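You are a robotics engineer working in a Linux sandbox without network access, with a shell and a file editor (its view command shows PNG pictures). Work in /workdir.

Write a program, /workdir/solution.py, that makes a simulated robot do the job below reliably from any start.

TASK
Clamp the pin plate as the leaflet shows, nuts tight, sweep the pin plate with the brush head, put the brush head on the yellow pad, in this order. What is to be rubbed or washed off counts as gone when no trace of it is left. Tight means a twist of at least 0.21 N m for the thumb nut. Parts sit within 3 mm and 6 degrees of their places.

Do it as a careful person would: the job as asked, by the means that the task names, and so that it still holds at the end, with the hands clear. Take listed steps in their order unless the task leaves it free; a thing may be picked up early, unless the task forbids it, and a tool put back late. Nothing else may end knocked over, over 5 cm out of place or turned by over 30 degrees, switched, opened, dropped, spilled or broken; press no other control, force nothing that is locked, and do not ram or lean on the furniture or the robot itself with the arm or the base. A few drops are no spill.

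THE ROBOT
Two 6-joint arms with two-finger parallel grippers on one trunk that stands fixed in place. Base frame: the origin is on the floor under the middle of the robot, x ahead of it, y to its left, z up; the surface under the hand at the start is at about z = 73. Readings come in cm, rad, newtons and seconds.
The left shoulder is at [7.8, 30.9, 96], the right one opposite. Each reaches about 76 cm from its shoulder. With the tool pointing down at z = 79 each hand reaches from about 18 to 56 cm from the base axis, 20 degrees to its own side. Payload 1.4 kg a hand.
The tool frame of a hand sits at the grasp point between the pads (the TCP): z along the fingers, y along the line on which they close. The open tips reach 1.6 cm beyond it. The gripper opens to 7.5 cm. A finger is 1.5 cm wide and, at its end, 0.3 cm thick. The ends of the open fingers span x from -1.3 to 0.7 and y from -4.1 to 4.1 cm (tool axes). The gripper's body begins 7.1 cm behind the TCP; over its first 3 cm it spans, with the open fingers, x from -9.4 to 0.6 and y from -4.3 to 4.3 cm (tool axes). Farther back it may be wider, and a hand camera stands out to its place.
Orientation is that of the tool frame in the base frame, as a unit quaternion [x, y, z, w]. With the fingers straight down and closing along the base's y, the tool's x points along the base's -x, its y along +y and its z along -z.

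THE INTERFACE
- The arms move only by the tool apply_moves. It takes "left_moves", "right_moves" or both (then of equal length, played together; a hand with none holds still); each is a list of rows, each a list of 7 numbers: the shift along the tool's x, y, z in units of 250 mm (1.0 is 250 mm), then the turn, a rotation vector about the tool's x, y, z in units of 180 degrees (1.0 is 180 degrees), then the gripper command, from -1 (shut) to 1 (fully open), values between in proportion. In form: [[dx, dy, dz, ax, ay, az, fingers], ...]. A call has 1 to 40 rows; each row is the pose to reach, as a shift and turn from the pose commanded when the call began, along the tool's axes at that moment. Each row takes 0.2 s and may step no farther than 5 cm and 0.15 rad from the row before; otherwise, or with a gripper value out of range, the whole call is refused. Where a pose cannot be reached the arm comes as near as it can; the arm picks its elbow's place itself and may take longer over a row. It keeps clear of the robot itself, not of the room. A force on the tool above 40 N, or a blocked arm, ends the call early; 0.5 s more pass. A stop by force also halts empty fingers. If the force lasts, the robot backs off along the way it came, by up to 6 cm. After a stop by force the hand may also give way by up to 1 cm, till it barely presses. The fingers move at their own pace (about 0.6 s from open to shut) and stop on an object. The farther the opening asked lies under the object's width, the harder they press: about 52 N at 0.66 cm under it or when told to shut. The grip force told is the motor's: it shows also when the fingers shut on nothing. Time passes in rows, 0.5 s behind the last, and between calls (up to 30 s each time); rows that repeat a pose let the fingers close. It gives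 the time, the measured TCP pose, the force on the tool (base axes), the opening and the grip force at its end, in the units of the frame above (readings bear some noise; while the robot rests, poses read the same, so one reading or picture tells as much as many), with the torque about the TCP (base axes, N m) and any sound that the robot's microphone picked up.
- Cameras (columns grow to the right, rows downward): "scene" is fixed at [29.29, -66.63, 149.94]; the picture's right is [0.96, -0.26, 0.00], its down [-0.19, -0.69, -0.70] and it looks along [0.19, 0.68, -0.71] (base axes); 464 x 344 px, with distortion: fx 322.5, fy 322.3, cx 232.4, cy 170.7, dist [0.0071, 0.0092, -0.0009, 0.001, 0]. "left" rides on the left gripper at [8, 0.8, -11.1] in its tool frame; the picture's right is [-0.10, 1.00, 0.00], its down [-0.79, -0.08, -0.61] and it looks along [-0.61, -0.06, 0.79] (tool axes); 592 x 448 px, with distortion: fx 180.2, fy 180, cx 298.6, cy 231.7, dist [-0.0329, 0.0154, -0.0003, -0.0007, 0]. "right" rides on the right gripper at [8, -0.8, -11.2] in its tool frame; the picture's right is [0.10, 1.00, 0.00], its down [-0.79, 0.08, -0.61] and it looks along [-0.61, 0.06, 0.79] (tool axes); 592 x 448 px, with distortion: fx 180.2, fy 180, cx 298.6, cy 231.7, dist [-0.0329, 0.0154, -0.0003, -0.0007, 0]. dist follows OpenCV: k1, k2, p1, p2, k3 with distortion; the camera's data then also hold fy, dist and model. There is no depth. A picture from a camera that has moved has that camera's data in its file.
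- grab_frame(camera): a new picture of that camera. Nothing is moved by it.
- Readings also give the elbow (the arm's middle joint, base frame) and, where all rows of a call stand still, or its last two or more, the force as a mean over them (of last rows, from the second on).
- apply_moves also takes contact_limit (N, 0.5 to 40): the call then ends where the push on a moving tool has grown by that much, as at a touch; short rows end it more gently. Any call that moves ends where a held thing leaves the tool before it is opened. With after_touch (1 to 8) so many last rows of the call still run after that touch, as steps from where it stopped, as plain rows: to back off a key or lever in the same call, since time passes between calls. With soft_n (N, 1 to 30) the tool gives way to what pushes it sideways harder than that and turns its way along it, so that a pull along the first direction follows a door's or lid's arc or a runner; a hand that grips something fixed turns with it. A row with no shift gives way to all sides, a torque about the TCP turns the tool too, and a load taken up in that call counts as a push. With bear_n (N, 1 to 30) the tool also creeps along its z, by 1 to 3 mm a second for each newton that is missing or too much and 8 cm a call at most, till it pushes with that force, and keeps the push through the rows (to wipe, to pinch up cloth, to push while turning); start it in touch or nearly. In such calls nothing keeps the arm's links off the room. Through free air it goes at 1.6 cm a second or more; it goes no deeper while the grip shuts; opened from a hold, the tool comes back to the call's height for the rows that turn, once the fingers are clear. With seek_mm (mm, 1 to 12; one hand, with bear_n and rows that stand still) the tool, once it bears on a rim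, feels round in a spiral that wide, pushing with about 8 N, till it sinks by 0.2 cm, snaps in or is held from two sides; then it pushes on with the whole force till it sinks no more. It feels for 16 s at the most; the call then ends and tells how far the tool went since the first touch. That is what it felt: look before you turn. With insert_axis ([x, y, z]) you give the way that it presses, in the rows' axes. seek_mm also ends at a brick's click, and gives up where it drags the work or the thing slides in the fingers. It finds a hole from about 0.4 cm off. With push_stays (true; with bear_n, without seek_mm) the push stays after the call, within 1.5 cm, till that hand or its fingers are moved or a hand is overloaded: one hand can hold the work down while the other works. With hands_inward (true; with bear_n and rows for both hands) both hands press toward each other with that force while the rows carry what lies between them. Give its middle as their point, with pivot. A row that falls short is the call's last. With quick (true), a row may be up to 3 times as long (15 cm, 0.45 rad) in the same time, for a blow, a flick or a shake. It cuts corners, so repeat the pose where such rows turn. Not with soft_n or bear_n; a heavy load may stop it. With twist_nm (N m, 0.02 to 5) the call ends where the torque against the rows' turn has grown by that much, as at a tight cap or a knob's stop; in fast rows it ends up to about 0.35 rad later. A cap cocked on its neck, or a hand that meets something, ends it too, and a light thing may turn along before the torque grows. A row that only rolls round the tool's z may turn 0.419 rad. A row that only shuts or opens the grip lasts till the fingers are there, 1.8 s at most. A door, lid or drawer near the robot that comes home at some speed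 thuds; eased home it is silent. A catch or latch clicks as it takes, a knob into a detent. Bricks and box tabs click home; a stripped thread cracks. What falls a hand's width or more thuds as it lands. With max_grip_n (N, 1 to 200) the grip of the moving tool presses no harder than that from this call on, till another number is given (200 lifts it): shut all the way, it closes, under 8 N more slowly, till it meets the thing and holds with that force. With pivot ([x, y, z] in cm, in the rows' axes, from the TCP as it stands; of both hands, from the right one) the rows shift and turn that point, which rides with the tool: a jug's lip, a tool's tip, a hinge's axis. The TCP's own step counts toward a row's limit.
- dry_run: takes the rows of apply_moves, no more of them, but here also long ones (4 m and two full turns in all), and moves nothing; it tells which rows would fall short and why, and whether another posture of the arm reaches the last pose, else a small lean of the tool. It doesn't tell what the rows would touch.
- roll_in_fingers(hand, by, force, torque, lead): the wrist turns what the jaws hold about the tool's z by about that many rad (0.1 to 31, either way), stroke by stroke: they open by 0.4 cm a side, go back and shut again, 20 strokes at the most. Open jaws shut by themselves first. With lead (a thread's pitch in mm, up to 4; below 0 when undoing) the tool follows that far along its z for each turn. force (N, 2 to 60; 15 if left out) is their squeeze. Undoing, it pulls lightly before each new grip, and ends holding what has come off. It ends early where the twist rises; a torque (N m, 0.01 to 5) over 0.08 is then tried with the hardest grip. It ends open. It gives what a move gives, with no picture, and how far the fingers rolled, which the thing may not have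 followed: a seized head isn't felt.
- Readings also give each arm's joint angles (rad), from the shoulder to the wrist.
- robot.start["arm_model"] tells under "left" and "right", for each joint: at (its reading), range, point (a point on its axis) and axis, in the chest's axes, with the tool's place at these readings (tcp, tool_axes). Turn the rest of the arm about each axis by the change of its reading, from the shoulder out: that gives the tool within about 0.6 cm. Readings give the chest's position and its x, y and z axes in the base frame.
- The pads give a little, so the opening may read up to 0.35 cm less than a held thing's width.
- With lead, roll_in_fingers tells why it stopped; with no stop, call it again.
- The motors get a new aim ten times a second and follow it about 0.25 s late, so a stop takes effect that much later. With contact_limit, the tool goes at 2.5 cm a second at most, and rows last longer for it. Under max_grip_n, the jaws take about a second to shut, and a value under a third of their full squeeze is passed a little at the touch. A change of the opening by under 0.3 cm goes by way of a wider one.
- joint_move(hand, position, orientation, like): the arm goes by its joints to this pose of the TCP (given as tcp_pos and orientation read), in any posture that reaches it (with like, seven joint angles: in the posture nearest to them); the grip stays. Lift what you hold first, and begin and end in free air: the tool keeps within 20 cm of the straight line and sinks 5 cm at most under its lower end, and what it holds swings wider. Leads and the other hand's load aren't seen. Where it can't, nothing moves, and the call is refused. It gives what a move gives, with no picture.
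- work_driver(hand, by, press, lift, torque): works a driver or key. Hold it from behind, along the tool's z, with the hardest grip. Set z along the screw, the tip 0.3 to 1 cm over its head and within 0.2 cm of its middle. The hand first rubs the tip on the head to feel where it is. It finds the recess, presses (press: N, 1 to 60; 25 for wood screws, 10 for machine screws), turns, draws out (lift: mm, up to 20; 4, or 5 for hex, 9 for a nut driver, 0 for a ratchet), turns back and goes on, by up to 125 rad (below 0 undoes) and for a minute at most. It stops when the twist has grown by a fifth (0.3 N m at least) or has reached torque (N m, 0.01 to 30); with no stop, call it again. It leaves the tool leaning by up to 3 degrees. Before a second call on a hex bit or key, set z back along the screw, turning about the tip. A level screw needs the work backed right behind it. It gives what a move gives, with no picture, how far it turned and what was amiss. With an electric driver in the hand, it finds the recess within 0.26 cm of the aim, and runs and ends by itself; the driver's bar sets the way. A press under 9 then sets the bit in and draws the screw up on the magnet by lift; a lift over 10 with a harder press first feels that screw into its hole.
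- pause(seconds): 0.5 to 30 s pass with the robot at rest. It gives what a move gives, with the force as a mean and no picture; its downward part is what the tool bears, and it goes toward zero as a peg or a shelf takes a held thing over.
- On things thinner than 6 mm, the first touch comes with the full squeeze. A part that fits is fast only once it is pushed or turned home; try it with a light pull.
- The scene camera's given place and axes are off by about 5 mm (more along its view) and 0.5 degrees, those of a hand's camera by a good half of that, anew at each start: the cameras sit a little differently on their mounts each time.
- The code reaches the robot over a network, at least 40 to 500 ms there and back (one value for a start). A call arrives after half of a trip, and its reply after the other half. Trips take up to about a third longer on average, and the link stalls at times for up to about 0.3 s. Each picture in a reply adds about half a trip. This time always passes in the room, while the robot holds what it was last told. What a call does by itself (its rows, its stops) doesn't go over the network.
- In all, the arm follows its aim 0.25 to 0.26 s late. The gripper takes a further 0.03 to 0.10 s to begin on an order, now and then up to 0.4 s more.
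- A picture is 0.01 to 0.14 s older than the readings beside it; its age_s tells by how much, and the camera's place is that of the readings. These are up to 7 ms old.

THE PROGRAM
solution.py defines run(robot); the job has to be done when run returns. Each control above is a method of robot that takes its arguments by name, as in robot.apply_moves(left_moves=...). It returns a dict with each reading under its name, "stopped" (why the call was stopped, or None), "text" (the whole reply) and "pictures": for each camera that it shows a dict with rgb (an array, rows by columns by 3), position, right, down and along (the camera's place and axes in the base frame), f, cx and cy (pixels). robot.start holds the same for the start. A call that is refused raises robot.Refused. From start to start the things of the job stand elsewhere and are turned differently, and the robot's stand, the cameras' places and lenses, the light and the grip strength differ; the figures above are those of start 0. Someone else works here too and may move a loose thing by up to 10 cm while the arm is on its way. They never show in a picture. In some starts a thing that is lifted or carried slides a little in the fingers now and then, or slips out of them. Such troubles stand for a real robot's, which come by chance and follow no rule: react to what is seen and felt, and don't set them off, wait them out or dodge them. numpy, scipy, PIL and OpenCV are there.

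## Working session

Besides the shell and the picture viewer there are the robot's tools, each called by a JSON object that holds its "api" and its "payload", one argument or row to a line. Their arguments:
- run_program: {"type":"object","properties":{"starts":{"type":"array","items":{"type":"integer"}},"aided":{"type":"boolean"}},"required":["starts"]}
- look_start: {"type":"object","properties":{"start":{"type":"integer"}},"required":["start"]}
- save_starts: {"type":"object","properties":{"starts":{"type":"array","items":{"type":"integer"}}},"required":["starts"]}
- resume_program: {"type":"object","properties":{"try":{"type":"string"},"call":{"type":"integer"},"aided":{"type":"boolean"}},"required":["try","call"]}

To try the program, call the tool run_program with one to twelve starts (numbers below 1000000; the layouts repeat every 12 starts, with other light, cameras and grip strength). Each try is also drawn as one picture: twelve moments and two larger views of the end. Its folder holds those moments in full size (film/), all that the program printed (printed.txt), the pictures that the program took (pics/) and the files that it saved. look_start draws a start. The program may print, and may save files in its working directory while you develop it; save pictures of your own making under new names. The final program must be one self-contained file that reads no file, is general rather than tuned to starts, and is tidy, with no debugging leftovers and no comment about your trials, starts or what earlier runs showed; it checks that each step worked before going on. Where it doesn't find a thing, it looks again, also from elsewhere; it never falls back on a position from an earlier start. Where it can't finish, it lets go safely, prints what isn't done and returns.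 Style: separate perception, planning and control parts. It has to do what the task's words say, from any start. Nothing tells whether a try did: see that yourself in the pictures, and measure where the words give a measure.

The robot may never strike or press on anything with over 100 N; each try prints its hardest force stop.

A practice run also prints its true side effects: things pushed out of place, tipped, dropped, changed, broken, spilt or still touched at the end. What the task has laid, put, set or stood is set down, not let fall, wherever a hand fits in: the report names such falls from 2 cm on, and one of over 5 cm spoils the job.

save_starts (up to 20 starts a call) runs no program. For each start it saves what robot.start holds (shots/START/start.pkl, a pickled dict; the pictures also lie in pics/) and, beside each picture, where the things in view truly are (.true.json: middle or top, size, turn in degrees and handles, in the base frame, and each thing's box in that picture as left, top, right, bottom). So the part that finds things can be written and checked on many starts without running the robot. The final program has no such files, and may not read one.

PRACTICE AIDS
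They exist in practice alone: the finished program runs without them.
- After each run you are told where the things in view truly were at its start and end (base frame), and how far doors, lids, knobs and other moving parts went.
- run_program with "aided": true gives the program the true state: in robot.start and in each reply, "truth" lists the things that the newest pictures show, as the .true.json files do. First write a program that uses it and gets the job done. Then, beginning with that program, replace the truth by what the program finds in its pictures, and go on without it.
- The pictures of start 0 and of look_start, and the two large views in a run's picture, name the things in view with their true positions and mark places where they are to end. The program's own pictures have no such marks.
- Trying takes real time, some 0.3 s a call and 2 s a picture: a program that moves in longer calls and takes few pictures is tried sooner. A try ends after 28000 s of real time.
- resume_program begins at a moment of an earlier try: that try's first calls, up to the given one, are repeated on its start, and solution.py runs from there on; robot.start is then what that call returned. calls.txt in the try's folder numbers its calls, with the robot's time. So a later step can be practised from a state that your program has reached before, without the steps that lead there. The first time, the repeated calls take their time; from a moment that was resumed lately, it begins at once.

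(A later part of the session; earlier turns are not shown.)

```bash
cd /workdir; python3 -c "
import json,glob,pickle
for s in range(12):
    seen={}
    for c in ['scene','left','right']:
        d=json.load(open(f'shots/{s}/pics/000_{c}.true.json'))
        for t in d['things']:
            seen[(t['name'],tuple(t.get('centre',t.get('top',[]))))]=t
    st=pickle.load(open(f'shots/{s}/start.pkl','rb'))
    print('--',s, st['left_tcp_pos'],st['right_tcp_pos'],st['chest position'],st['chest axes'][0],st['pictures']['scene']['position'], st['pictures']['left']['f'])
    print('; '.join(f\"{k[0]} {list(k[1])} y{seen[k]['yaw']:.0f} t{seen[k]['tilt']}\" for k in sorted(seen)))
"
```

```text
-- 0 [27.92, 43.62, 100.61] [30.24, -14.07, 100.76] [-0.0, -0.0, 96.0] [1.0, 0.0004, 0.0] [ 29.29 -66.63 149.94] 180.2
buffer sleeve [49.0, -30.0, 75.1] y-90 t0; buffer sleeve [54.2, -37.5, 75.1] y-123 t0; heel post [61.8, -11.2, 75.5] y66 t0; heel post [66.0, -2.2, 75.5] y174 t0; locating pin [52.3, 35.0, 75.6] y34 t0; locating pin [58.3, 30.7, 75.6] y150 t0; pin plate [56.5, -24.8, 74.7] y-90 t0; rest button [27.8, 19.7, 74.2] y-18 t0; rest button [64.1, 13.7, 74.2] y35 t0; stop pin [52.8, 44.5, 74.9] y-1 t0; stop pin [64.7, 2.2, 74.9] y43 t0; strap clamp [43.1, -20.4, 74.4] y90 t0; strap clamp [66.4, -22.4, 73.6] y81 t0; thick washer [37.4, -24.5, 74.8] y-90 t0; thick washer [37.4, -19.0, 74.8] y-90 t0; thumb nut [37.4, -30.0, 74.6] y-90 t0
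-- 1 [28.09, 42.86, 100.37] [31.73, -23.48, 100.74] [-0.01, 0.0, 96.0] [1.0, 0.0, 0.0] [ 11.68  14.24 183.97] 180.2
buffer sleeve [56.3, -41.5, 73.8] y-177 t90; buffer sleeve [64.7, -5.2, 74.3] y-165 t0; heel post [49.0, -24.0, 76.4] y-90 t0; heel post [64.8, -13.2, 75.5] y7 t0; locating pin [55.9, 36.9, 75.6] y-157 t0; locating pin [59.8, 28.4, 75.6] y-164 t0; pin plate [56.5, -24.8, 74.7] y-90 t0; rest button [50.0, 34.6, 75.0] y38 t0; rest button [51.2, 38.4, 75.0] y-34 t0; stop pin [41.2, 47.5, 73.9] y2 t90; stop pin [59.6, 24.1, 75.7] y114 t0; strap clamp [43.1, -20.4, 74.4] y90 t0; strap clamp [66.7, -25.4, 73.6] y75 t0; thick washer [37.4, -24.5, 74.8] y-90 t0; thick washer [37.4, -19.0, 74.8] y-90 t0; thumb nut [37.4, -30.0, 74.6] y-90 t0
-- 2 [27.59, 43.91, 100.63] [24.3, -48.2, 100.64] [-0.02, 0.01, 96.02] [1.0, 0.0004, 0.0] [ -5.68  79.66 190.02] 180.2
buffer sleeve [50.4, -33.9, 74.6] y136 t90; buffer sleeve [65.3, -16.3, 74.3] y-54 t0; heel post [51.4, -30.1, 74.9] y-171 t90; heel post [58.3, 1.2, 76.3] y-6 t0; locating pin [49.9, 42.9, 75.6] y-118 t0; locating pin [54.2, 50.3, 74.8] y153 t0; pin plate [56.5, -24.8, 74.7] y-90 t0; rest button [46.7, 42.9, 75.0] y-138 t0; rest button [49.8, 28.1, 75.0] y3 t0; stop pin [38.8, 41.5, 75.7] y159 t0; stop pin [66.6, 25.4, 74.9] y108 t0; strap clamp [43.1, -33.1, 74.4] y-90 t0; strap clamp [43.1, -20.4, 74.4] y90 t0; thick washer [37.4, -24.5, 74.8] y-90 t0; thick washer [37.4, -19.0, 74.8] y-90 t0; thumb nut [37.4, -30.0, 74.6] y-90 t0
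-- 3 [28.83, 41.49, 100.56] [28.81, -16.75, 100.72] [-0.0, -0.0, 96.0] [1.0, 0.0004, 0.0] [ 35.48 -66.66 159.94] 180.2
buffer sleeve [49.0, -35.0, 75.1] y-90 t0; buffer sleeve [66.2, -27.2, 74.3] y-147 t0; heel post [58.3, -14.6, 76.3] y126 t0; heel post [63.5, -14.6, 75.5] y65 t0; locating pin [54.0, 32.9, 75.6] y38 t0; locating pin [58.5, 31.7, 75.6] y-172 t0; pin plate [56.5, -29.8, 74.7] y-90 t0; rest button [44.3, 42.4, 74.2] y-36 t180; rest button [66.3, 17.7, 73.7] y-81 t90; stop pin [50.7, 21.3, 75.7] y-61 t0; stop pin [57.4, 28.2, 75.7] y-147 t0; strap clamp [43.1, -25.4, 74.4] y90 t0; strap clamp [50.0, -41.7, 74.4] y72 t0; thick washer [37.4, -29.5, 74.8] y-90 t0; thick washer [37.4, -24.0, 74.8] y-90 t0; thumb nut [37.4, -35.0, 74.6] y-90 t0
-- 4 [27.84, 43.57, 100.54] [28.88, -16.77, 100.73] [-0.0, 0.01, 95.99] [1.0, 0.0004, 0.0] [ 23.15 -62.21 154.3 ] 180.2
buffer sleeve [48.8, -39.1, 75.1] y120 t0; buffer sleeve [66.1, -8.7, 74.3] y121 t0; heel post [48.1, -27.4, 76.3] y-95 t0; heel post [65.1, -27.1, 75.5] y-54 t0; locating pin [60.5, 11.3, 75.6] y172 t0; locating pin [65.7, 18.2, 74.8] y68 t0; pin plate [56.5, -24.8, 74.7] y-90 t0; rest button [51.0, 43.3, 75.0] y-36 t0; rest button [58.5, 15.9, 75.0] y-71 t0; stop pin [40.9, 42.7, 75.7] y-35 t0; stop pin [59.1, -0.2, 75.7] y-124 t0; strap clamp [43.1, -33.1, 74.4] y-90 t0; strap clamp [43.1, -20.4, 74.4] y90 t0; thick washer [37.4, -24.5, 74.8] y-90 t0; thick washer [37.4, -19.0, 74.8] y-90 t0; thumb nut [37.4, -30.0, 74.6] y-90 t0
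-- 5 [27.82, 43.62, 100.56] [32.33, -22.73, 100.73] [0.01, -0.01, 96.01] [1.0, 0.0, 0.0] [-11.88 -59.28 194.93] 180.2
buffer sleeve [47.7, -32.6, 75.1] y-132 t0; buffer sleeve [58.3, -35.3, 75.1] y13 t0; heel post [49.0, -19.0, 76.4] y-90 t0; heel post [50.0, -29.2, 74.9] y177 t90; locating pin [48.5, 20.4, 75.6] y-111 t0; locating pin [52.2, 29.3, 74.5] y93 t90; pin plate [56.5, -24.8, 74.7] y-90 t0; rest button [59.1, 15.7, 75.0] y88 t0; rest button [65.1, 19.9, 74.2] y-45 t0; stop pin [59.3, 7.0, 75.7] y-1 t0; stop pin [64.8, 5.4, 74.9] y-14 t0; strap clamp [43.1, -20.4, 74.4] y90 t0; strap clamp [64.0, -34.2, 73.6] y-93 t0; thick washer [37.4, -24.5, 74.8] y-90 t0; thick washer [37.4, -19.0, 74.8] y-90 t0; thumb nut [37.4, -30.0, 74.6] y-90 t0
-- 6 [28.32, 42.88, 100.61] [32.48, -22.46, 100.73] [-0.01, -0.02, 96.0] [1.0, 0.0, 0.0] [  13.83 -106.52  164.99] 180.2
buffer sleeve [64.5, -15.3, 74.3] y-78 t0; buffer sleeve [65.0, -20.7, 74.3] y-16 t0; heel post [59.1, -15.8, 76.3] y167 t0; heel post [66.2, -26.1, 75.5] y-35 t0; locating pin [45.0, 36.4, 75.6] y109 t0; locating pin [55.2, 44.5, 74.8] y-80 t0; pin plate [56.5, -29.8, 74.7] y-90 t0; rest button [32.6, 40.0, 74.2] y106 t0; rest button [58.0, 34.6, 75.0] y-71 t0; stop pin [53.2, 19.4, 75.7] y-59 t0; stop pin [64.5, 24.0, 74.0] y89 t90; strap clamp [43.1, -25.4, 74.4] y90 t0; strap clamp [50.7, -44.7, 74.4] y160 t0; thick washer [37.4, -29.5, 74.8] y-90 t0; thick washer [37.4, -24.0, 74.8] y-90 t0; thumb nut [37.4, -35.0, 74.6] y-90 t0
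-- 7 [29.53, 40.58, 100.59] [32.85, -21.91, 100.72] [0.01, -0.0, 96.0] [1.0, 0.0, 0.0] [-23.21 -54.6  191.71] 180.2
buffer sleeve [50.4, -31.7, 75.1] y-113 t0; buffer sleeve [63.0, -27.7, 74.3] y-151 t0; heel post [60.1, -6.1, 76.3] y-129 t0; heel post [66.1, -16.4, 75.5] y-165 t0; locating pin [27.6, -3.4, 74.8] y-57 t0; locating pin [49.7, 37.7, 75.6] y-53 t0; pin plate [56.5, -29.8, 74.7] y-90 t0; rest button [49.6, 32.0, 75.0] y121 t8; rest button [59.2, 21.8, 75.0] y62 t0; stop pin [41.8, 38.6, 75.7] y-14 t0; stop pin [55.2, 32.6, 75.7] y143 t0; strap clamp [43.1, -25.4, 74.4] y90 t0; strap clamp [61.3, -16.3, 74.2] y90 t36; thick washer [37.4, -29.5, 74.8] y-90 t0; thick washer [37.4, -24.0, 74.8] y-90 t0; thumb nut [37.4, -35.0, 74.6] y-90 t0
-- 8 [29.65, 40.22, 100.43] [31.33, -24.06, 100.72] [0.01, 0.0, 95.98] [1.0, 0.0, 0.0] [ -5.96 -83.11 115.24] 180.2
buffer sleeve [49.0, -37.7, 75.1] y-145 t0; buffer sleeve [65.6, -24.9, 74.3] y-111 t0; heel post [64.7, -9.2, 75.5] y-46 t0; heel post [65.2, -35.9, 75.5] y55 t0; locating pin [50.4, 23.5, 75.6] y93 t0; locating pin [64.1, 21.7, 74.8] y158 t0; pin plate [56.5, -34.8, 74.7] y-90 t0; rest button [56.7, 21.8, 75.0] y47 t0; rest button [66.0, 7.7, 74.2] y122 t0; stop pin [46.7, 32.8, 75.7] y-11 t0; stop pin [58.5, 3.3, 75.7] y155 t0; strap clamp [43.1, -43.1, 74.4] y-90 t0; strap clamp [43.1, -30.4, 74.4] y90 t0; thick washer [37.4, -34.5, 74.8] y-90 t0; thick washer [37.4, -29.0, 74.8] y-90 t0; thumb nut [37.4, -40.0, 74.6] y-90 t0
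-- 9 [30.79, 13.09, 100.72] [30.41, -13.81, 100.75] [-0.02, -0.0, 96.0] [1.0, 0.0004, 0.0] [  8.44 107.17 157.59] 180.2
buffer sleeve [58.0, -9.7, 75.1] y-164 t0; buffer sleeve [65.0, -19.2, 74.3] y178 t0; heel post [60.4, -4.9, 76.3] y-48 t0; heel post [66.7, 7.1, 75.5] y-89 t0; locating pin [50.6, 38.7, 75.6] y128 t0; locating pin [59.1, 18.3, 75.6] y-39 t0; pin plate [56.5, -24.8, 74.7] y-90 t0; rest button [54.3, 40.0, 75.0] y86 t0; rest button [64.9, 10.7, 74.2] y-11 t0; stop pin [44.4, 43.3, 75.7] y134 t0; stop pin [61.6, 34.2, 74.9] y-2 t0; strap clamp [43.1, -33.1, 74.4] y-90 t0; strap clamp [43.1, -20.4, 74.4] y90 t0; thick washer [37.4, -24.5, 74.8] y-90 t0; thick washer [37.4, -19.0, 74.8] y-90 t0; thumb nut [37.4, -30.0, 74.6] y-90 t0
-- 10 [27.49, 43.86, 100.51] [30.51, -13.55, 100.73] [0.01, -0.0, 96.03] [1.0, 0.0004, 0.0] [ 39.59 -72.18 146.61] 180.2
buffer sleeve [48.1, -33.0, 75.1] y-24 t0; buffer sleeve [60.1, -36.2, 75.1] y126 t0; heel post [48.7, -29.0, 74.9] y-3 t90; heel post [61.7, -0.7, 75.5] y88 t0; locating pin [50.3, 30.7, 75.6] y149 t0; locating pin [54.5, 24.5, 75.6] y-85 t0; pin plate [56.5, -24.8, 74.7] y-90 t0; rest button [51.3, 42.0, 75.0] y167 t0; rest button [62.6, 26.0, 74.2] y120 t0; stop pin [44.6, 42.4, 75.7] y-132 t0; stop pin [52.8, 35.1, 75.7] y123 t0; strap clamp [43.1, -33.1, 74.4] y-90 t0; strap clamp [43.1, -20.4, 74.4] y90 t0; thick washer [37.4, -24.5, 74.8] y-90 t0; thick washer [37.4, -19.0, 74.8] y-90 t0; thumb nut [37.4, -30.0, 74.6] y-90 t0
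-- 11 [27.37, 43.9, 100.5] [29.2, -16.17, 100.74] [-0.01, 0.01, 96.01] [1.0, 0.0004, 0.0] [  6.92 -65.69 193.18] 180.2
buffer sleeve [54.3, -37.7, 75.1] y66 t0; buffer sleeve [66.0, -14.0, 74.3] y-103 t0; heel post [65.4, 5.3, 75.5] y86 t0; heel post [66.1, -26.7, 75.5] y124 t0; locating pin [52.5, 35.7, 74.5] y-93 t90; pin plate [56.5, -24.8, 74.7] y-90 t0; rest button [54.0, 47.3, 74.2] y-105 t0; rest button [64.4, 31.7, 74.2] y-87 t0; stop pin [41.1, 43.7, 75.7] y-16 t0; stop pin [51.3, 31.3, 75.7] y-18 t0; strap clamp [43.1, -33.1, 74.4] y-90 t0; strap clamp [43.1, -20.4, 74.4] y90 t0; thick washer [37.4, -24.5, 74.8] y-90 t0; thick washer [37.4, -19.0, 74.8] y-90 t0; thumb nut [37.4, -36.2, 74.6] y-90 t0; thumb nut [37.4, -30.0, 74.6] y-90 t0
```

{"api": "look_start", "payload": {
  "start": 1
}}

```text
time: 0.0
left_tcp_pos: [28.09, 42.86, 100.37]
left_orientation: [-0.002, 1.0, 0.003, -0.003]
left_force: [-0.9, -0.3, -0.5]
left_moment: [-0.03, 0.01, 0.02]
left_opening: 7.5
left_finger_force: 0.0
left_joint angles: [-0.449, 0.089, 0.0, 1.637, 1.415, 1.578, -0.443]
left_elbow: [9.9, 31.9, 122.31]
right_tcp_pos: [31.73, -23.48, 100.74]
right_orientation: [-0.002, 1.0, 0.002, 0.0]
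right_force: [0.2, 0.7, 0.9]
right_moment: [-0.02, -0.01, 0.0]
right_opening: 7.5
right_finger_force: 0.1
right_joint angles: [0.211, 0.141, 0.0, 1.566, 1.433, 1.567, 0.208]
right_elbow: [11.6, -28.8, 122.11]
chest position: [-0.01, 0.0, 96.0]
chest axes: [[1.0, 0.0, 0.0], [0.0, 1.0, 0.0], [0.0, 0.0, 1.0]]
pictures: runs/002_start1/pics/000_scene.png, runs/002_start1/pics/000_right.png, runs/002_start1/pics/000_left.png
```

View /workdir/runs/002_start1/pics/000_scene.png

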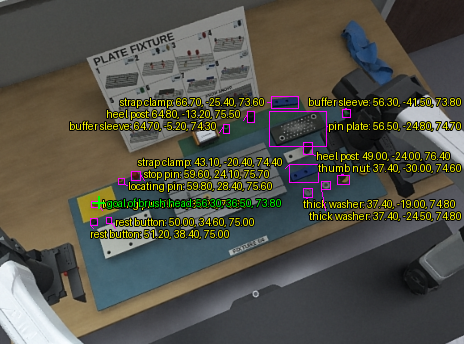

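```bash
cd /workdir; ls -R runs; python3 -c "
import cv2
im=cv2.imread('shots/0/pics/000_right.png'); im2=cv2.imread('shots/0/pics/000_left.png')
import numpy as np
cv2.imwrite('pics/a.png',cv2.resize(np.hstack([im,im2]),None,fx=1.6,fy=1.6,interpolation=cv2.INTER_CUBIC))"
```

```text
runs:
002_start1

runs/002_start1:
pics

runs/002_start1/pics:
000_left.json
000_left.png
000_right.json
000_right.png
000_scene.json
000_scene.png
```

View /workdir/pics/a.png

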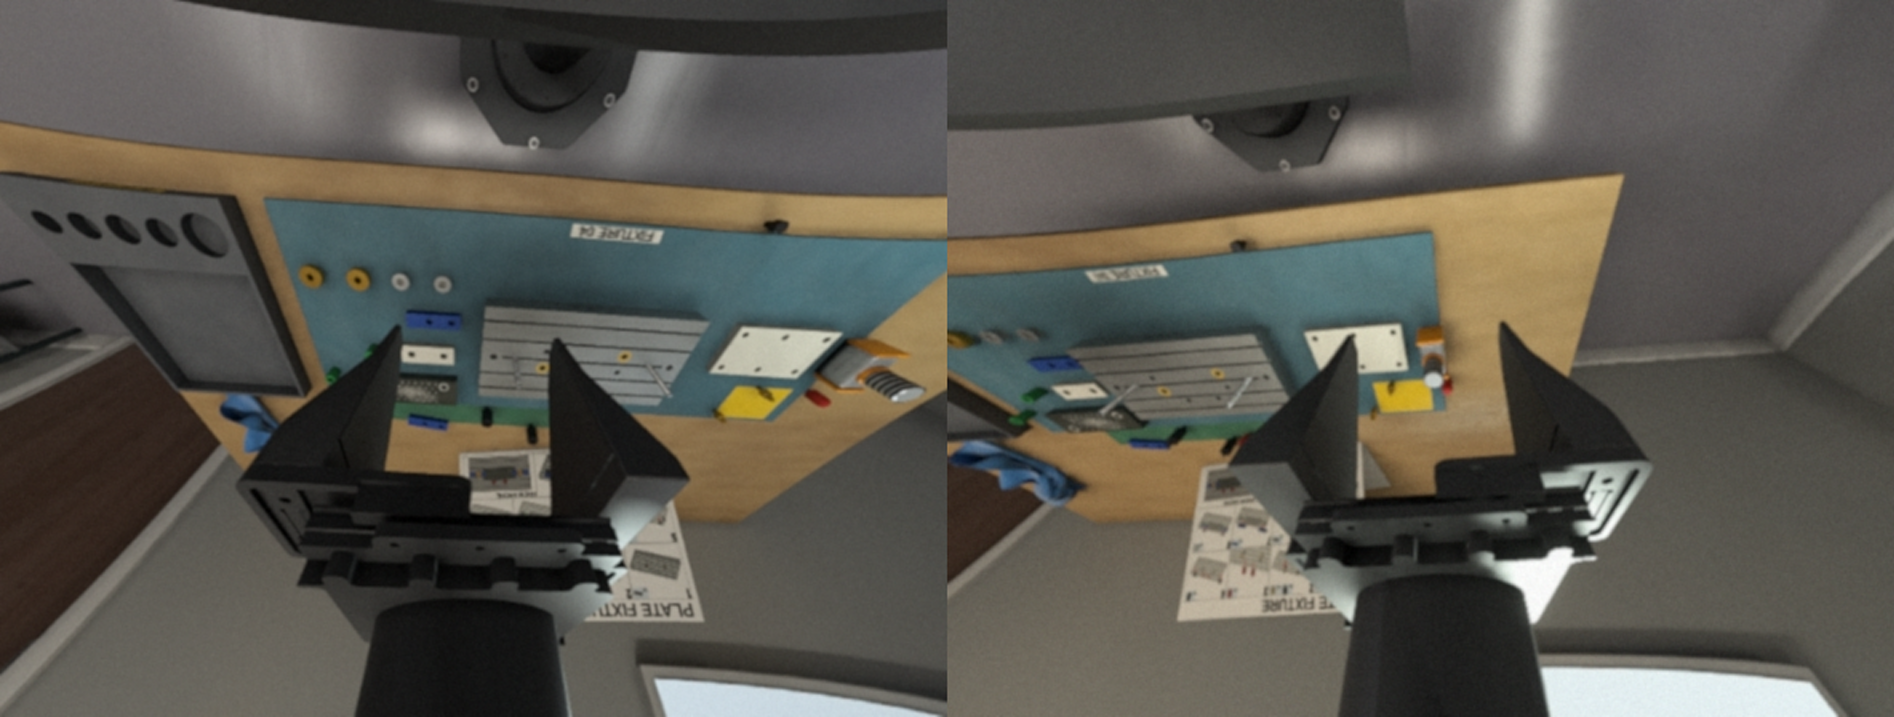

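```bash
mkdir -p /workdir/dev; cd /workdir; cat > dev/util.py <<'EOF'
import numpy as np, cv2, pickle, json
def start(s): return pickle.load(open(f'/workdir/shots/{s}/start.pkl','rb'))
class Cam:
    def __init__(s,p):
        s.p=np.array(p['position'],float)
        R=np.array([p['right'],p['down'],p['along']],float).T
        u,_,vt=np.linalg.svd(R); s.R=u@vt
        s.K=np.array([[p['f'],0,p['cx']],[0,p.get('fy',p['f']),p['cy']],[0,0,1.]])
        s.d=np.array(p.get('dist',[0]*5),float); s.rgb=p.get('rgb')
    def proj(s,P):
        P=np.asarray(P,float); q=(P.reshape(-1,3)-s.p)@s.R
        uv,_=cv2.projectPoints(q,np.zeros(3),np.zeros(3),s.K,s.d)
        return uv.reshape(P.shape[:-1]+(2,))
    def ray(s,uv):
        uv=np.asarray(uv,float)
        n=cv2.undistortPointsIter(uv.reshape(-1,1,2),s.K,s.d,None,None,(3,40,1e-9)).reshape(-1,2)
        d=np.c_[n,np.ones(len(n))]@s.R.T
        d/=np.linalg.norm(d,axis=1,keepdims=True)
        return d.reshape(uv.shape[:-1]+(3,))
    def onz(s,uv,z):
        d=s.ray(uv); return s.p+d*((z-s.p[2])/d[...,2:3])
def tri(cams,uvs):
    A=np.zeros((3,3));b=np.zeros(3)
    for c,uv in zip(cams,uvs):
        d=c.ray(uv);M=np.eye(3)-np.outer(d,d);A+=M;b+=M@c.p
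    return np.linalg.solve(A,b)
def loadcam(path):
    p=json.load(open(path+'.json')); p['rgb']=cv2.imread(path+'.png')[...,::-1].copy(); return Cam(p)
EOF
cd dev; python3 -c "
from util import *
C={s:Cam(start(s)['pictures']['scene']) for s in range(12)}
c0=[(625,113),(812,245),(675,408),(538,258)]
c1=[(1103-928,116),(1415-928,13),(1448-928,208),(1186-928,303)]
c2=[(96,988-688),(283,837-688),(370,978-688),(212,1139-688)]
for a,b,c in zip(c0,c1,c2): print(tri([C[0],C[1],C[2]],[np.array(a)/2,np.array(b)/2,np.array(c)/2]))
for s in range(12):
    st=start(s);print(s,st['pictures']['left']['f'],st['pictures']['left']['cx'],st['pictures']['left']['dist'],st['pictures']['scene']['f'],st['pictures']['scene']['rgb'].shape,st['pictures']['right']['rgb'].shape)
"

```

```text
[85.7224573  28.17142148 97.87673286]
[ 88.01949802 -15.09266498  98.47180535]
[ 73.94424585 -16.05763525  71.09202549]
[71.71887747 27.65592455 69.90065975]
0 180.2 298.6 [-0.0329  0.0154 -0.0003 -0.0007  0.    ] 322.5 (344, 464, 3) (448, 592, 3)
1 180.2 298.6 [-0.0329  0.0154 -0.0003 -0.0007  0.    ] 409.6 (344, 464, 3) (448, 592, 3)
2 180.2 298.6 [-0.0329  0.0154 -0.0003 -0.0007  0.    ] 451.1 (344, 464, 3) (448, 592, 3)
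3 180.2 298.6 [-0.0329  0.0154 -0.0003 -0.0007  0.    ] 316.3 (344, 464, 3) (448, 592, 3)
4 180.2 298.6 [-0.0329  0.0154 -0.0003 -0.0007  0.    ] 334.9 (344, 464, 3) (448, 592, 3)
5 180.2 298.6 [-0.0329  0.0154 -0.0003 -0.0007  0.    ] 460.4 (344, 464, 3) (448, 592, 3)
6 180.2 298.6 [-0.0329  0.0154 -0.0003 -0.0007  0.    ] 460.4 (344, 464, 3) (448, 592, 3)
7 180.2 298.6 [-0.0329  0.0154 -0.0003 -0.0007  0.    ] 460.4 (344, 464, 3) (448, 592, 3)
8 180.2 298.6 [-0.0329  0.0154 -0.0003 -0.0007  0.    ] 442.8 (344, 464, 3) (448, 592, 3)
9 180.2 298.6 [-0.0329  0.0154 -0.0003 -0.0007  0.    ] 460.4 (344, 464, 3) (448, 592, 3)
10 180.2 298.6 [-0.0329  0.0154 -0.0003 -0.0007  0.    ] 340.9 (344, 464, 3) (448, 592, 3)
11 180.2 298.6 [-0.0329  0.0154 -0.0003 -0.0007  0.    ] 443.0 (344, 464, 3) (448, 592, 3)
```

```bash
cd /workdir; cat > dev/base0.py <<'EOF'
import numpy as np, cv2, pickle, time
from scipy.spatial.transform import Rotation as Rot
np.set_printoptions(precision=2,suppress=True,linewidth=160)
DOWN=np.diag([-1.,1,-1])
def rv(v): return Rot.from_rotvec(v).as_matrix()
def pose(r,h): return np.array(r[h+'_tcp_pos'],float),Rot.from_quat(r[h+'_orientation']).as_matrix()
class A:
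    def __init__(s,robot,h):
        s.r=robot;s.h=h;s.last=robot.start;s.p,s.R=pose(robot.start,h);s.g=1.
    def rows(s,p,R,g=None,step=3.,astep=.12):
        g=s.g if g is None else g
        d=s.R.T@(np.array(p,float)-s.p);w=Rot.from_matrix(s.R.T@R).as_rotvec()
        n=int(max(1,np.ceil(np.linalg.norm(d)/step),np.ceil(np.linalg.norm(w)/astep)))
        return [[*(d*k/n/25),*(w*k/n/np.pi),g] for k in range(1,n+1)]
    def go(s,p,R,g=None,step=3.,hold=0,**kw):
        rows=s.rows(p,R,g,step); rows+=[rows[-1]]*hold
        s.last=s.r.apply_moves(**{s.h+'_moves':[[float(x) for x in r] for r in rows]},**kw)
        s.p=np.array(p,float);s.R=R;s.g=rows[-1][-1]
        s.report();return s.last
    def report(s):
        mp,mR=pose(s.last,s.h)
        print(s.h,'t',s.last['time'],'cmd',s.p,'err',mp-s.p,'rot',np.degrees(Rot.from_matrix(mR@s.R.T).as_rotvec()),'F',s.last[s.h+'_force'],s.last['stopped'])
EOF
cat dev/base0.py > solution.py; cat >> solution.py <<'EOF'
def run(robot):
    log=[robot.start]
    print([m for m in dir(robot) if not m.startswith('_')])
    for h,sg in(('right',-1),('left',1)):
        a=A(robot,h)
        p0,R0=a.p.copy(),a.R.copy()
        for (x,y,z,pitch,yaw) in [(52,12,100,40,10),(62,8,94,62,15),(68,6,94,62,15),(66,6,88,62,15),(65,6,85,50,15),(70,15,96,62,5),(55,12,100,40,10)]:
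            y=y*sg+(5 if sg>0 else 3)
            R=rv([0,0,np.radians(-sg*yaw)])@rv([0,-np.radians(pitch),0])@DOWN
            r=a.go([x,y,z],R,hold=1);log.append(r)
            if len(log)==2: print(r['text'],r.keys(),r['pictures'].keys())
            r=robot.grab_frame(camera=h);log.append(r)
            if len(log)==3: print(r['text'],r.keys(),r['pictures'].keys())
        a.go(p0,R0)
    pickle.dump(log,open('log.pkl','wb'))
EOF
```

```text
(no output)
```

{"api": "run_program", "payload": {
  "starts": [0],
  "aided": true
}}

```text
start 0: the program ran to its end; ended at 39 s after 30 calls; force stops 0; side effects: none; picture: runs/003_start0/film.png
truly, at the start (base frame, cm): locating pin middle [58.3, 30.7, 75.6], turned 150.0 degrees; locating pin middle [52.3, 35.0, 75.6], turned 34.0 degrees; rest button middle [27.8, 19.7, 74.2], turned -18.0 degrees; rest button middle [64.1, 13.7, 74.2], turned 35.0 degrees; stop pin middle [52.8, 44.5, 74.9], turned -1.0 degrees; stop pin middle [64.7, 2.2, 74.9], turned 43.0 degrees; pin plate middle [56.5, -24.8, 74.7], turned -90.0 degrees; heel post middle [61.8, -11.2, 75.5], turned 66.0 degrees; buffer sleeve middle [49.0, -30.0, 75.1], turned -90.0 degrees; strap clamp middle [43.1, -20.4, 74.4], turned 90.0 degrees; thick washer middle [37.4, -19.0, 74.8], turned -90.0 degrees; heel post middle [66.0, -2.2, 75.5], turned 174.0 degrees; buffer sleeve middle [54.2, -37.5, 75.1], turned -123.0 degrees; strap clamp middle [66.4, -22.4, 73.6], turned 81.0 degrees; thick washer middle [37.4, -24.5, 74.8], turned -90.0 degrees; thumb nut middle [37.4, -30.0, 74.6], turned -90.0 degrees
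truly, at the end (base frame, cm): locating pin middle [58.3, 30.7, 75.6], turned 150.0 degrees; locating pin middle [52.3, 35.0, 75.6], turned 34.0 degrees; rest button middle [27.8, 19.7, 74.2], turned -18.0 degrees; rest button middle [64.1, 13.7, 74.2], turned 35.0 degrees; stop pin middle [52.8, 44.5, 74.9], turned -1.0 degrees; stop pin middle [64.7, 2.2, 74.9], turned 43.0 degrees; pin plate middle [56.5, -24.8, 74.7], turned -90.0 degrees; heel post middle [61.8, -11.2, 75.5], turned 66.0 degrees; buffer sleeve middle [49.0, -30.0, 75.1], turned -90.0 degrees; strap clamp middle [43.1, -20.4, 74.4], turned 90.0 degrees; thick washer middle [37.4, -19.0, 74.8], turned -90.0 degrees; heel post middle [66.0, -2.2, 75.5], turned 174.0 degrees; buffer sleeve middle [54.2, -37.5, 75.1], turned -123.0 degrees; strap clamp middle [66.4, -22.4, 73.6], turned 81.0 degrees; thick washer middle [37.4, -24.5, 74.8], turned -90.0 degrees; thumb nut middle [37.4, -30.0, 74.6], turned -90.0 degrees
[-0.081, 0.938, 0.032, 0.336]
right_force: [-2.4, -0.6, 0.2]
right_moment: [0.02, 0.04, 0.02]
right_opening: 7.49
right_finger_force: 0.0
right_joint angles: [0.468, 0.471, 0.0, 1.255, 0.745, 1.752, 0.232]
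right_elbow: [18.51, -23.69, 119.49]
right joints allow a turn about the tool's z of: [1.745, -2.269]
chest position: [-0.0, -0.0, 96.0]
chest axes: [[1.0, 0.0, 0.0], [0.0, 1.0, 0.0], [0.0, 0.0, 1.0]] dict_keys(['stopped', 'text', 'time', 'left_tcp_pos', 'left_orientation', 'left_force', 'left_moment', 'left_opening', 'left_finger_force', 'left_joint angles', 'left_elbow', 'right_tcp_pos', 'right_orientation', 'right_force', 'right_moment', 'right_opening', 'right_finger_force', 'right_joint angles', 'right_elbow', "right joints allow a turn about the tool's z of", 'chest position', 'chest axes', 'truth', 'pictures']) dict_keys([])
taken dict_keys(['stopped', 'text', 'taken', 'truth', 'pictures']) dict_keys(['right'])
right t 4.8 cmd [62. -5. 94.] err [ 0.03 -0.1  -0.09] rot [-0.11  0.32 -0.15] F [-2.5, -1.1, -0.2] None
right t 6.8 cmd [68. -3. 94.] err [ 0.2  -0.11  0.26] rot [ 0.31 -0.34 -0.5 ] F [-2.4, -0.9, -0.3] None
right t 8.8 cmd [66. -3. 88.] err [ 0.01 -0.17 -0.31] rot [-0.15  0.47  0.1 ] F [1.1, 0.3, 0.2] None
right t 10.5 cmd [65. -3. 85.] err [ 0.03 -0.18  0.24] rot [ 0.04 -0.38 -0.29] F [-2.3, -0.7, -0.8] None
right t 13.1 cmd [ 70. -12.  96.] err [-0.03  0.01 -0.51] rot [ 0.05  0.51 -0.01] F [0.9, 0.1, 0.0] None
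right t 15.6 cmd [ 55.  -9. 100.] err [ 0.06 -0.17 -0.11] rot [-0.39 -0.32 -0.14] F [1.6, 0.0, 0.4] None
right t 18.6 cmd [ 30.24 -14.07 100.76] err [ 0.08 -0.02  0.07] rot [-0.11 -0.35  0.23] F [0.8, 0.1, 0.7] None
left t 21.9 cmd [ 52.  17. 100.] err [-0.07 -0.2  -0.08] rot [ 0.13  0.32 -0.34] F [1.2, -0.5, 0.1] None
left t 24.3 cmd [62. 13. 94.] err [-0.05 -0.08  0.13] rot [0.02 0.23 0.51] F [-0.1, -0.6, 0.8] None
left t 26.3 cmd [68. 11. 94.] err [-0.1  -0.03  0.4 ] rot [-0.14 -0.27  0.46] F [-2.4, 0.9, -0.1] None
left t 28.2 cmd [66. 11. 88.] err [-0.08 -0.03  0.09] rot [-0.06  0.08 -0.06] F [-0.4, 0.5, -0.2] None
left t 30.0 cmd [65. 11. 85.] err [ 0.07 -0.13  0.17] rot [ 0.13 -0.92 -0.23] F [-1.8, 0.1, -0.6] None
left t 32.6 cmd [70. 20. 96.] err [-0.04 -0.24 -0.4 ] rot [ 0.21  0.18 -0.23] F [1.9, 0.0, -1.1] None
left t 35.2 cmd [ 55.  17. 100.] err [ 0.09 -0.19 -0.09] rot [ 0.03 -0.4  -0.23] F [2.5, -0.9, 1.4] None
left t 38.9 cmd [ 27.92  43.62 100.61] err [ 0.15 -0.17 -0.14] rot [-0.11 -0.46  0.23] F [0.0, 0.4, 0.6] None
```

```bash
cd /workdir; ls -R runs/003_start0; head -c 2500 runs/003_start0/printed.txt; cat runs/003_start0/calls.txt | head -8 | cut -c1-400
```

```text
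runs/003_start0:
calls.txt
film
film.png
log.pkl
pics
printed.txt
solution.py

runs/003_start0/film:
00_0s.png
01_5s.png
02_5s.png
03_10s.png
04_16s.png
05_16s.png
06_22s.png
07_22s.png
08_28s.png
09_35s.png
10_35s.png
11_39s.png

runs/003_start0/pics:
000_left.json
000_left.png
000_right.json
000_right.png
000_scene.json
000_scene.png
002_right.json
002_right.png
004_right.json
004_right.png
007_right.json
007_right.png
009_right.json
009_right.png
012_right.json
012_right.png
014_right.json
014_right.png
017_right.json
017_right.png
021_left.json
021_left.png
023_left.json
023_left.png
025_left.json
025_left.png
028_left.json
028_left.png
030_left.json
030_left.png
032_left.json
032_left.png
035_left.json
035_left.png
['Refused', 'start']
right t 2.5 cmd [ 52.  -9. 100.] err [0.07 0.07 0.18] rot [ 0.22  0.6  -0.01] F [-2.4, -0.6, 0.2] None
time: 2.5
left_tcp_pos: [27.93, 43.63, 100.6]
left_orientation: [-0.003, 1.0, 0.005, -0.001]
left_force: [-0.4, -0.8, 0.4]
left_moment: [-0.04, 0.0, 0.0]
left_opening: 7.49
left_finger_force: 0.1
left_joint angles: [-0.473, 0.093, 0.0, 1.627, 1.419, 1.581, -0.468]
left_elbow: [10.0, 32.0, 122.29]
right_tcp_pos: [52.07, -8.93, 100.18]
right_orientation: [-0.081, 0.938, 0.032, 0.336]
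right_force: [-2.4, -0.6, 0.2]
right_moment: [0.02, 0.04, 0.02]
right_opening: 7.49
right_finger_force: 0.0
right_joint angles: [0.468, 0.471, 0.0, 1.255, 0.745, 1.752, 0.232]
right_elbow: [18.51, -23.69, 119.49]
right joints allow a turn about the tool's z of: [1.745, -2.269]
chest position: [-0.0, -0.0, 96.0]
chest axes: [[1.0, 0.0, 0.0], [0.0, 1.0, 0.0], [0.0, 0.0, 1.0]] dict_keys(['stopped', 'text', 'time', 'left_tcp_pos', 'left_orientation', 'left_force', 'left_moment', 'left_opening', 'left_finger_force', 'left_joint angles', 'left_elbow', 'right_tcp_pos', 'right_orientation', 'right_force', 'right_moment', 'right_opening', 'right_finger_force', 'right_joint angles', 'right_elbow', "right joints allow a turn about the tool's z of", 'chest position', 'chest axes', 'truth', 'pictures']) dict_keys([])
taken dict_keys(['stopped', 'text', 'taken', 'truth', 'pictures']) dict_keys(['right'])
right t 4.8 cmd [62. -5. 94.] err [ 0.03 -0.1  -0.09] rot [-0.11  0.32 -0.15] F [-2.5, -1.1, -0.2] None
right t 6.8 cmd [68. -3. 94.] err [ 0.2  -0.11  0.26] rot [ 0.31 -0.34 -0.5 ] F [-2.4, -0.9, -0.3] None
right t 8.8 cmd [66. -3. 88.] err [ 0.01 -0.17 -0.31] rot [-0.15  0.47  0.1 ] F [1.1, 0.3, 0.2] None
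right t 10.5 cmd [65. -3. 85.] err [ 0.03 -0.18  0.24] rot [ 0.04 -0.38 -0.29] F [-2.3, -0.7, -0.8] None
right t 13.1 cmd [ 70. -12.  96.] err [-0.03  0.01 -0.51] rot [ 0.05  0.51 -0.01] F [0.9, 0.1, 0.0] None
right t 15.6 cmd [ 55.  -9. 100.] err [ 0.06 -0.17 -0.11] rot [-0.39 -0.32 -0.14] F [1.6, 0.0, 0.4] None
right t 18.6 cmd [ 30.24 -14.07 100.76] err [ 0.08 -0.02  0.07] rot [-0.11 -0.35  0.23] F [0.8, 0.1, 0.7] None
left t 21.9 cmd [ 52.  17. 100.] err [-0.07 -0.2  -0.08] rot [ 0.13  0.32 -0.34] F [1.2, -0.5, 0.1] None
left t 24.3 cmd [62. 13. 94.] err [-0.05 -0.08  0.13] rot [0.02 0.23 0.51] F [-0.1, -0.6, 0.8] None
left t 26.3 cmd [68. 11. 94.] err [-0.1  -0.03  0.4 ] rot [-0.14 -0.27  0.46] F [-2.4, 0.9, -0.1] None
left t 28.2 cmd [66. 11. 88.] err [-0.08 -0.1 2.5 s apply_moves
2 2.7 s grab_frame
3 4.8 s apply_moves
4 5.1 s grab_frame
5 6.8 s apply_moves
6 7.0 s grab_frame
7 8.8 s apply_moves
8 9.0 s grab_frame
```

View /workdir/runs/003_start0/film.png

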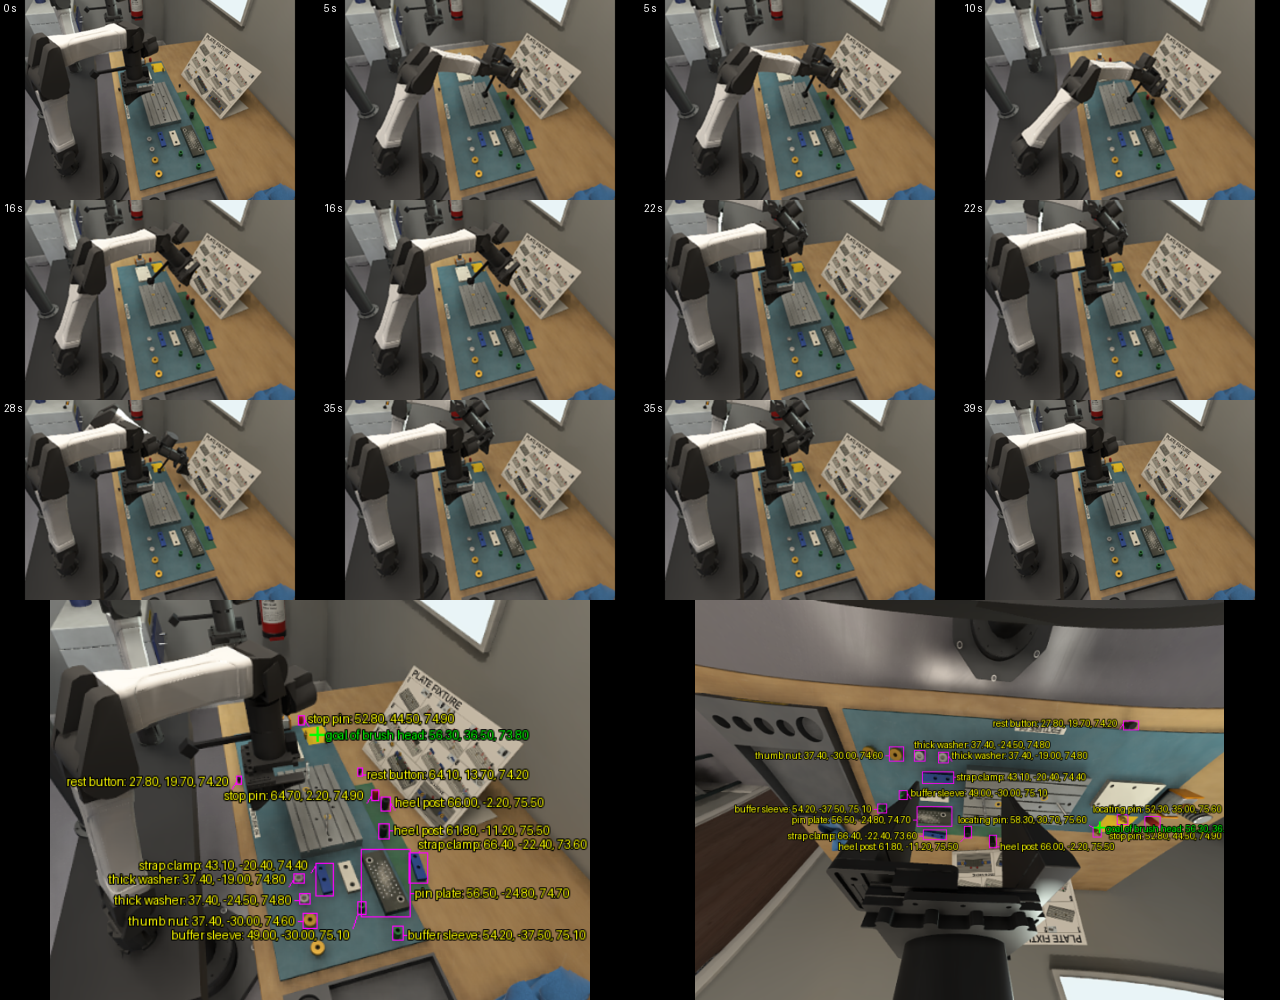

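```bash
cd /workdir; python3 -c "
import cv2,numpy as np,glob
fs=sorted(glob.glob('runs/003_start0/pics/0*_right.png'))[1:]+sorted(glob.glob('runs/003_start0/pics/0*_left.png'))[1:]
ims=[cv2.imread(f)[::-1,::-1] for f in fs]
ims=ims[1:6]+ims[8:13]+[ims[0],ims[7]]
cv2.imwrite('pics/a.png',np.vstack([np.hstack(ims[i:i+3]) for i in range(0,12,3)]))"
```

```text
(no output)
```

View /workdir/pics/a.png

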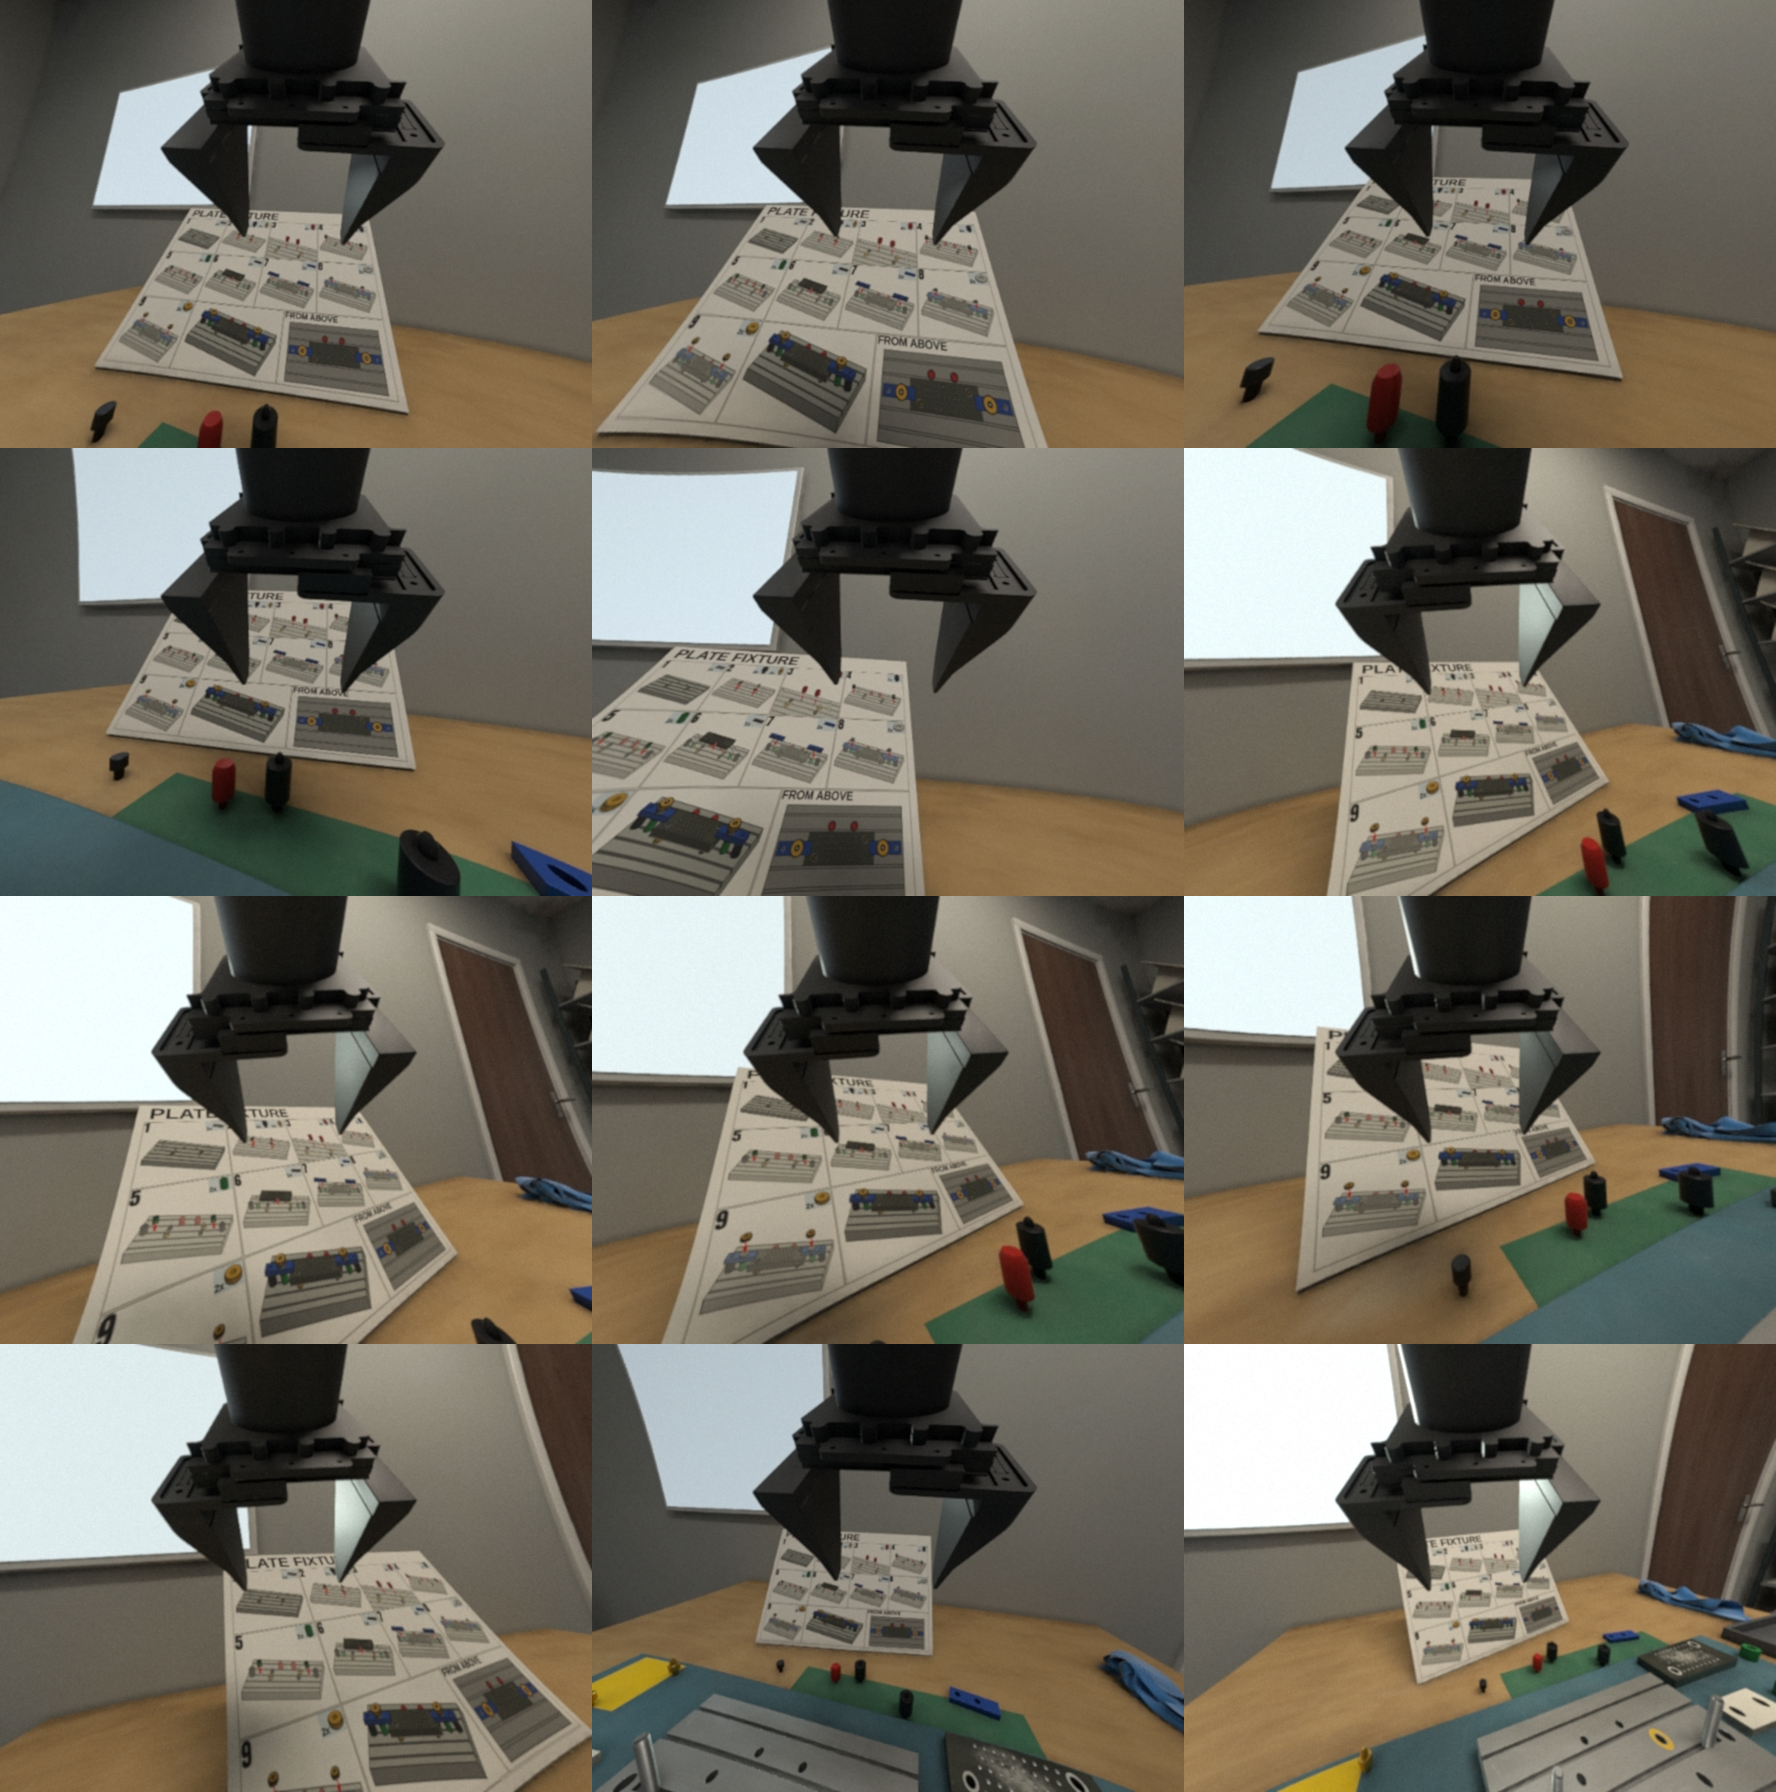

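```bash
cd /workdir; cat dev/base0.py > solution.py; cat >> solution.py <<'EOF'
def run(robot):
    for h,sg in(('right',-1),('left',1)):
        a=A(robot,h)
        p0,R0=a.p.copy(),a.R.copy()
        ys=[-6,2] if sg<0 else [19,11]
        a.go([55,ys[0],102],rv([0,-np.radians(50),0])@DOWN)
        for y in ys:
          for (x,z,pitch) in [(76,104,70),(79,106,78),(76,101,70),(73,97,65),(70,93,62)]:
            R=rv([0,0,np.radians(-sg*8)])@rv([0,-np.radians(pitch),0])@DOWN
            r=a.go([x,y,z],R,hold=1)
            r=robot.grab_frame(camera=h)
          a.go([66,y,102],R)
        a.go([55,ys[0],102],rv([0,-np.radians(50),0])@DOWN)
        a.go(p0,R0)
EOF
```

```text
(no output)
```

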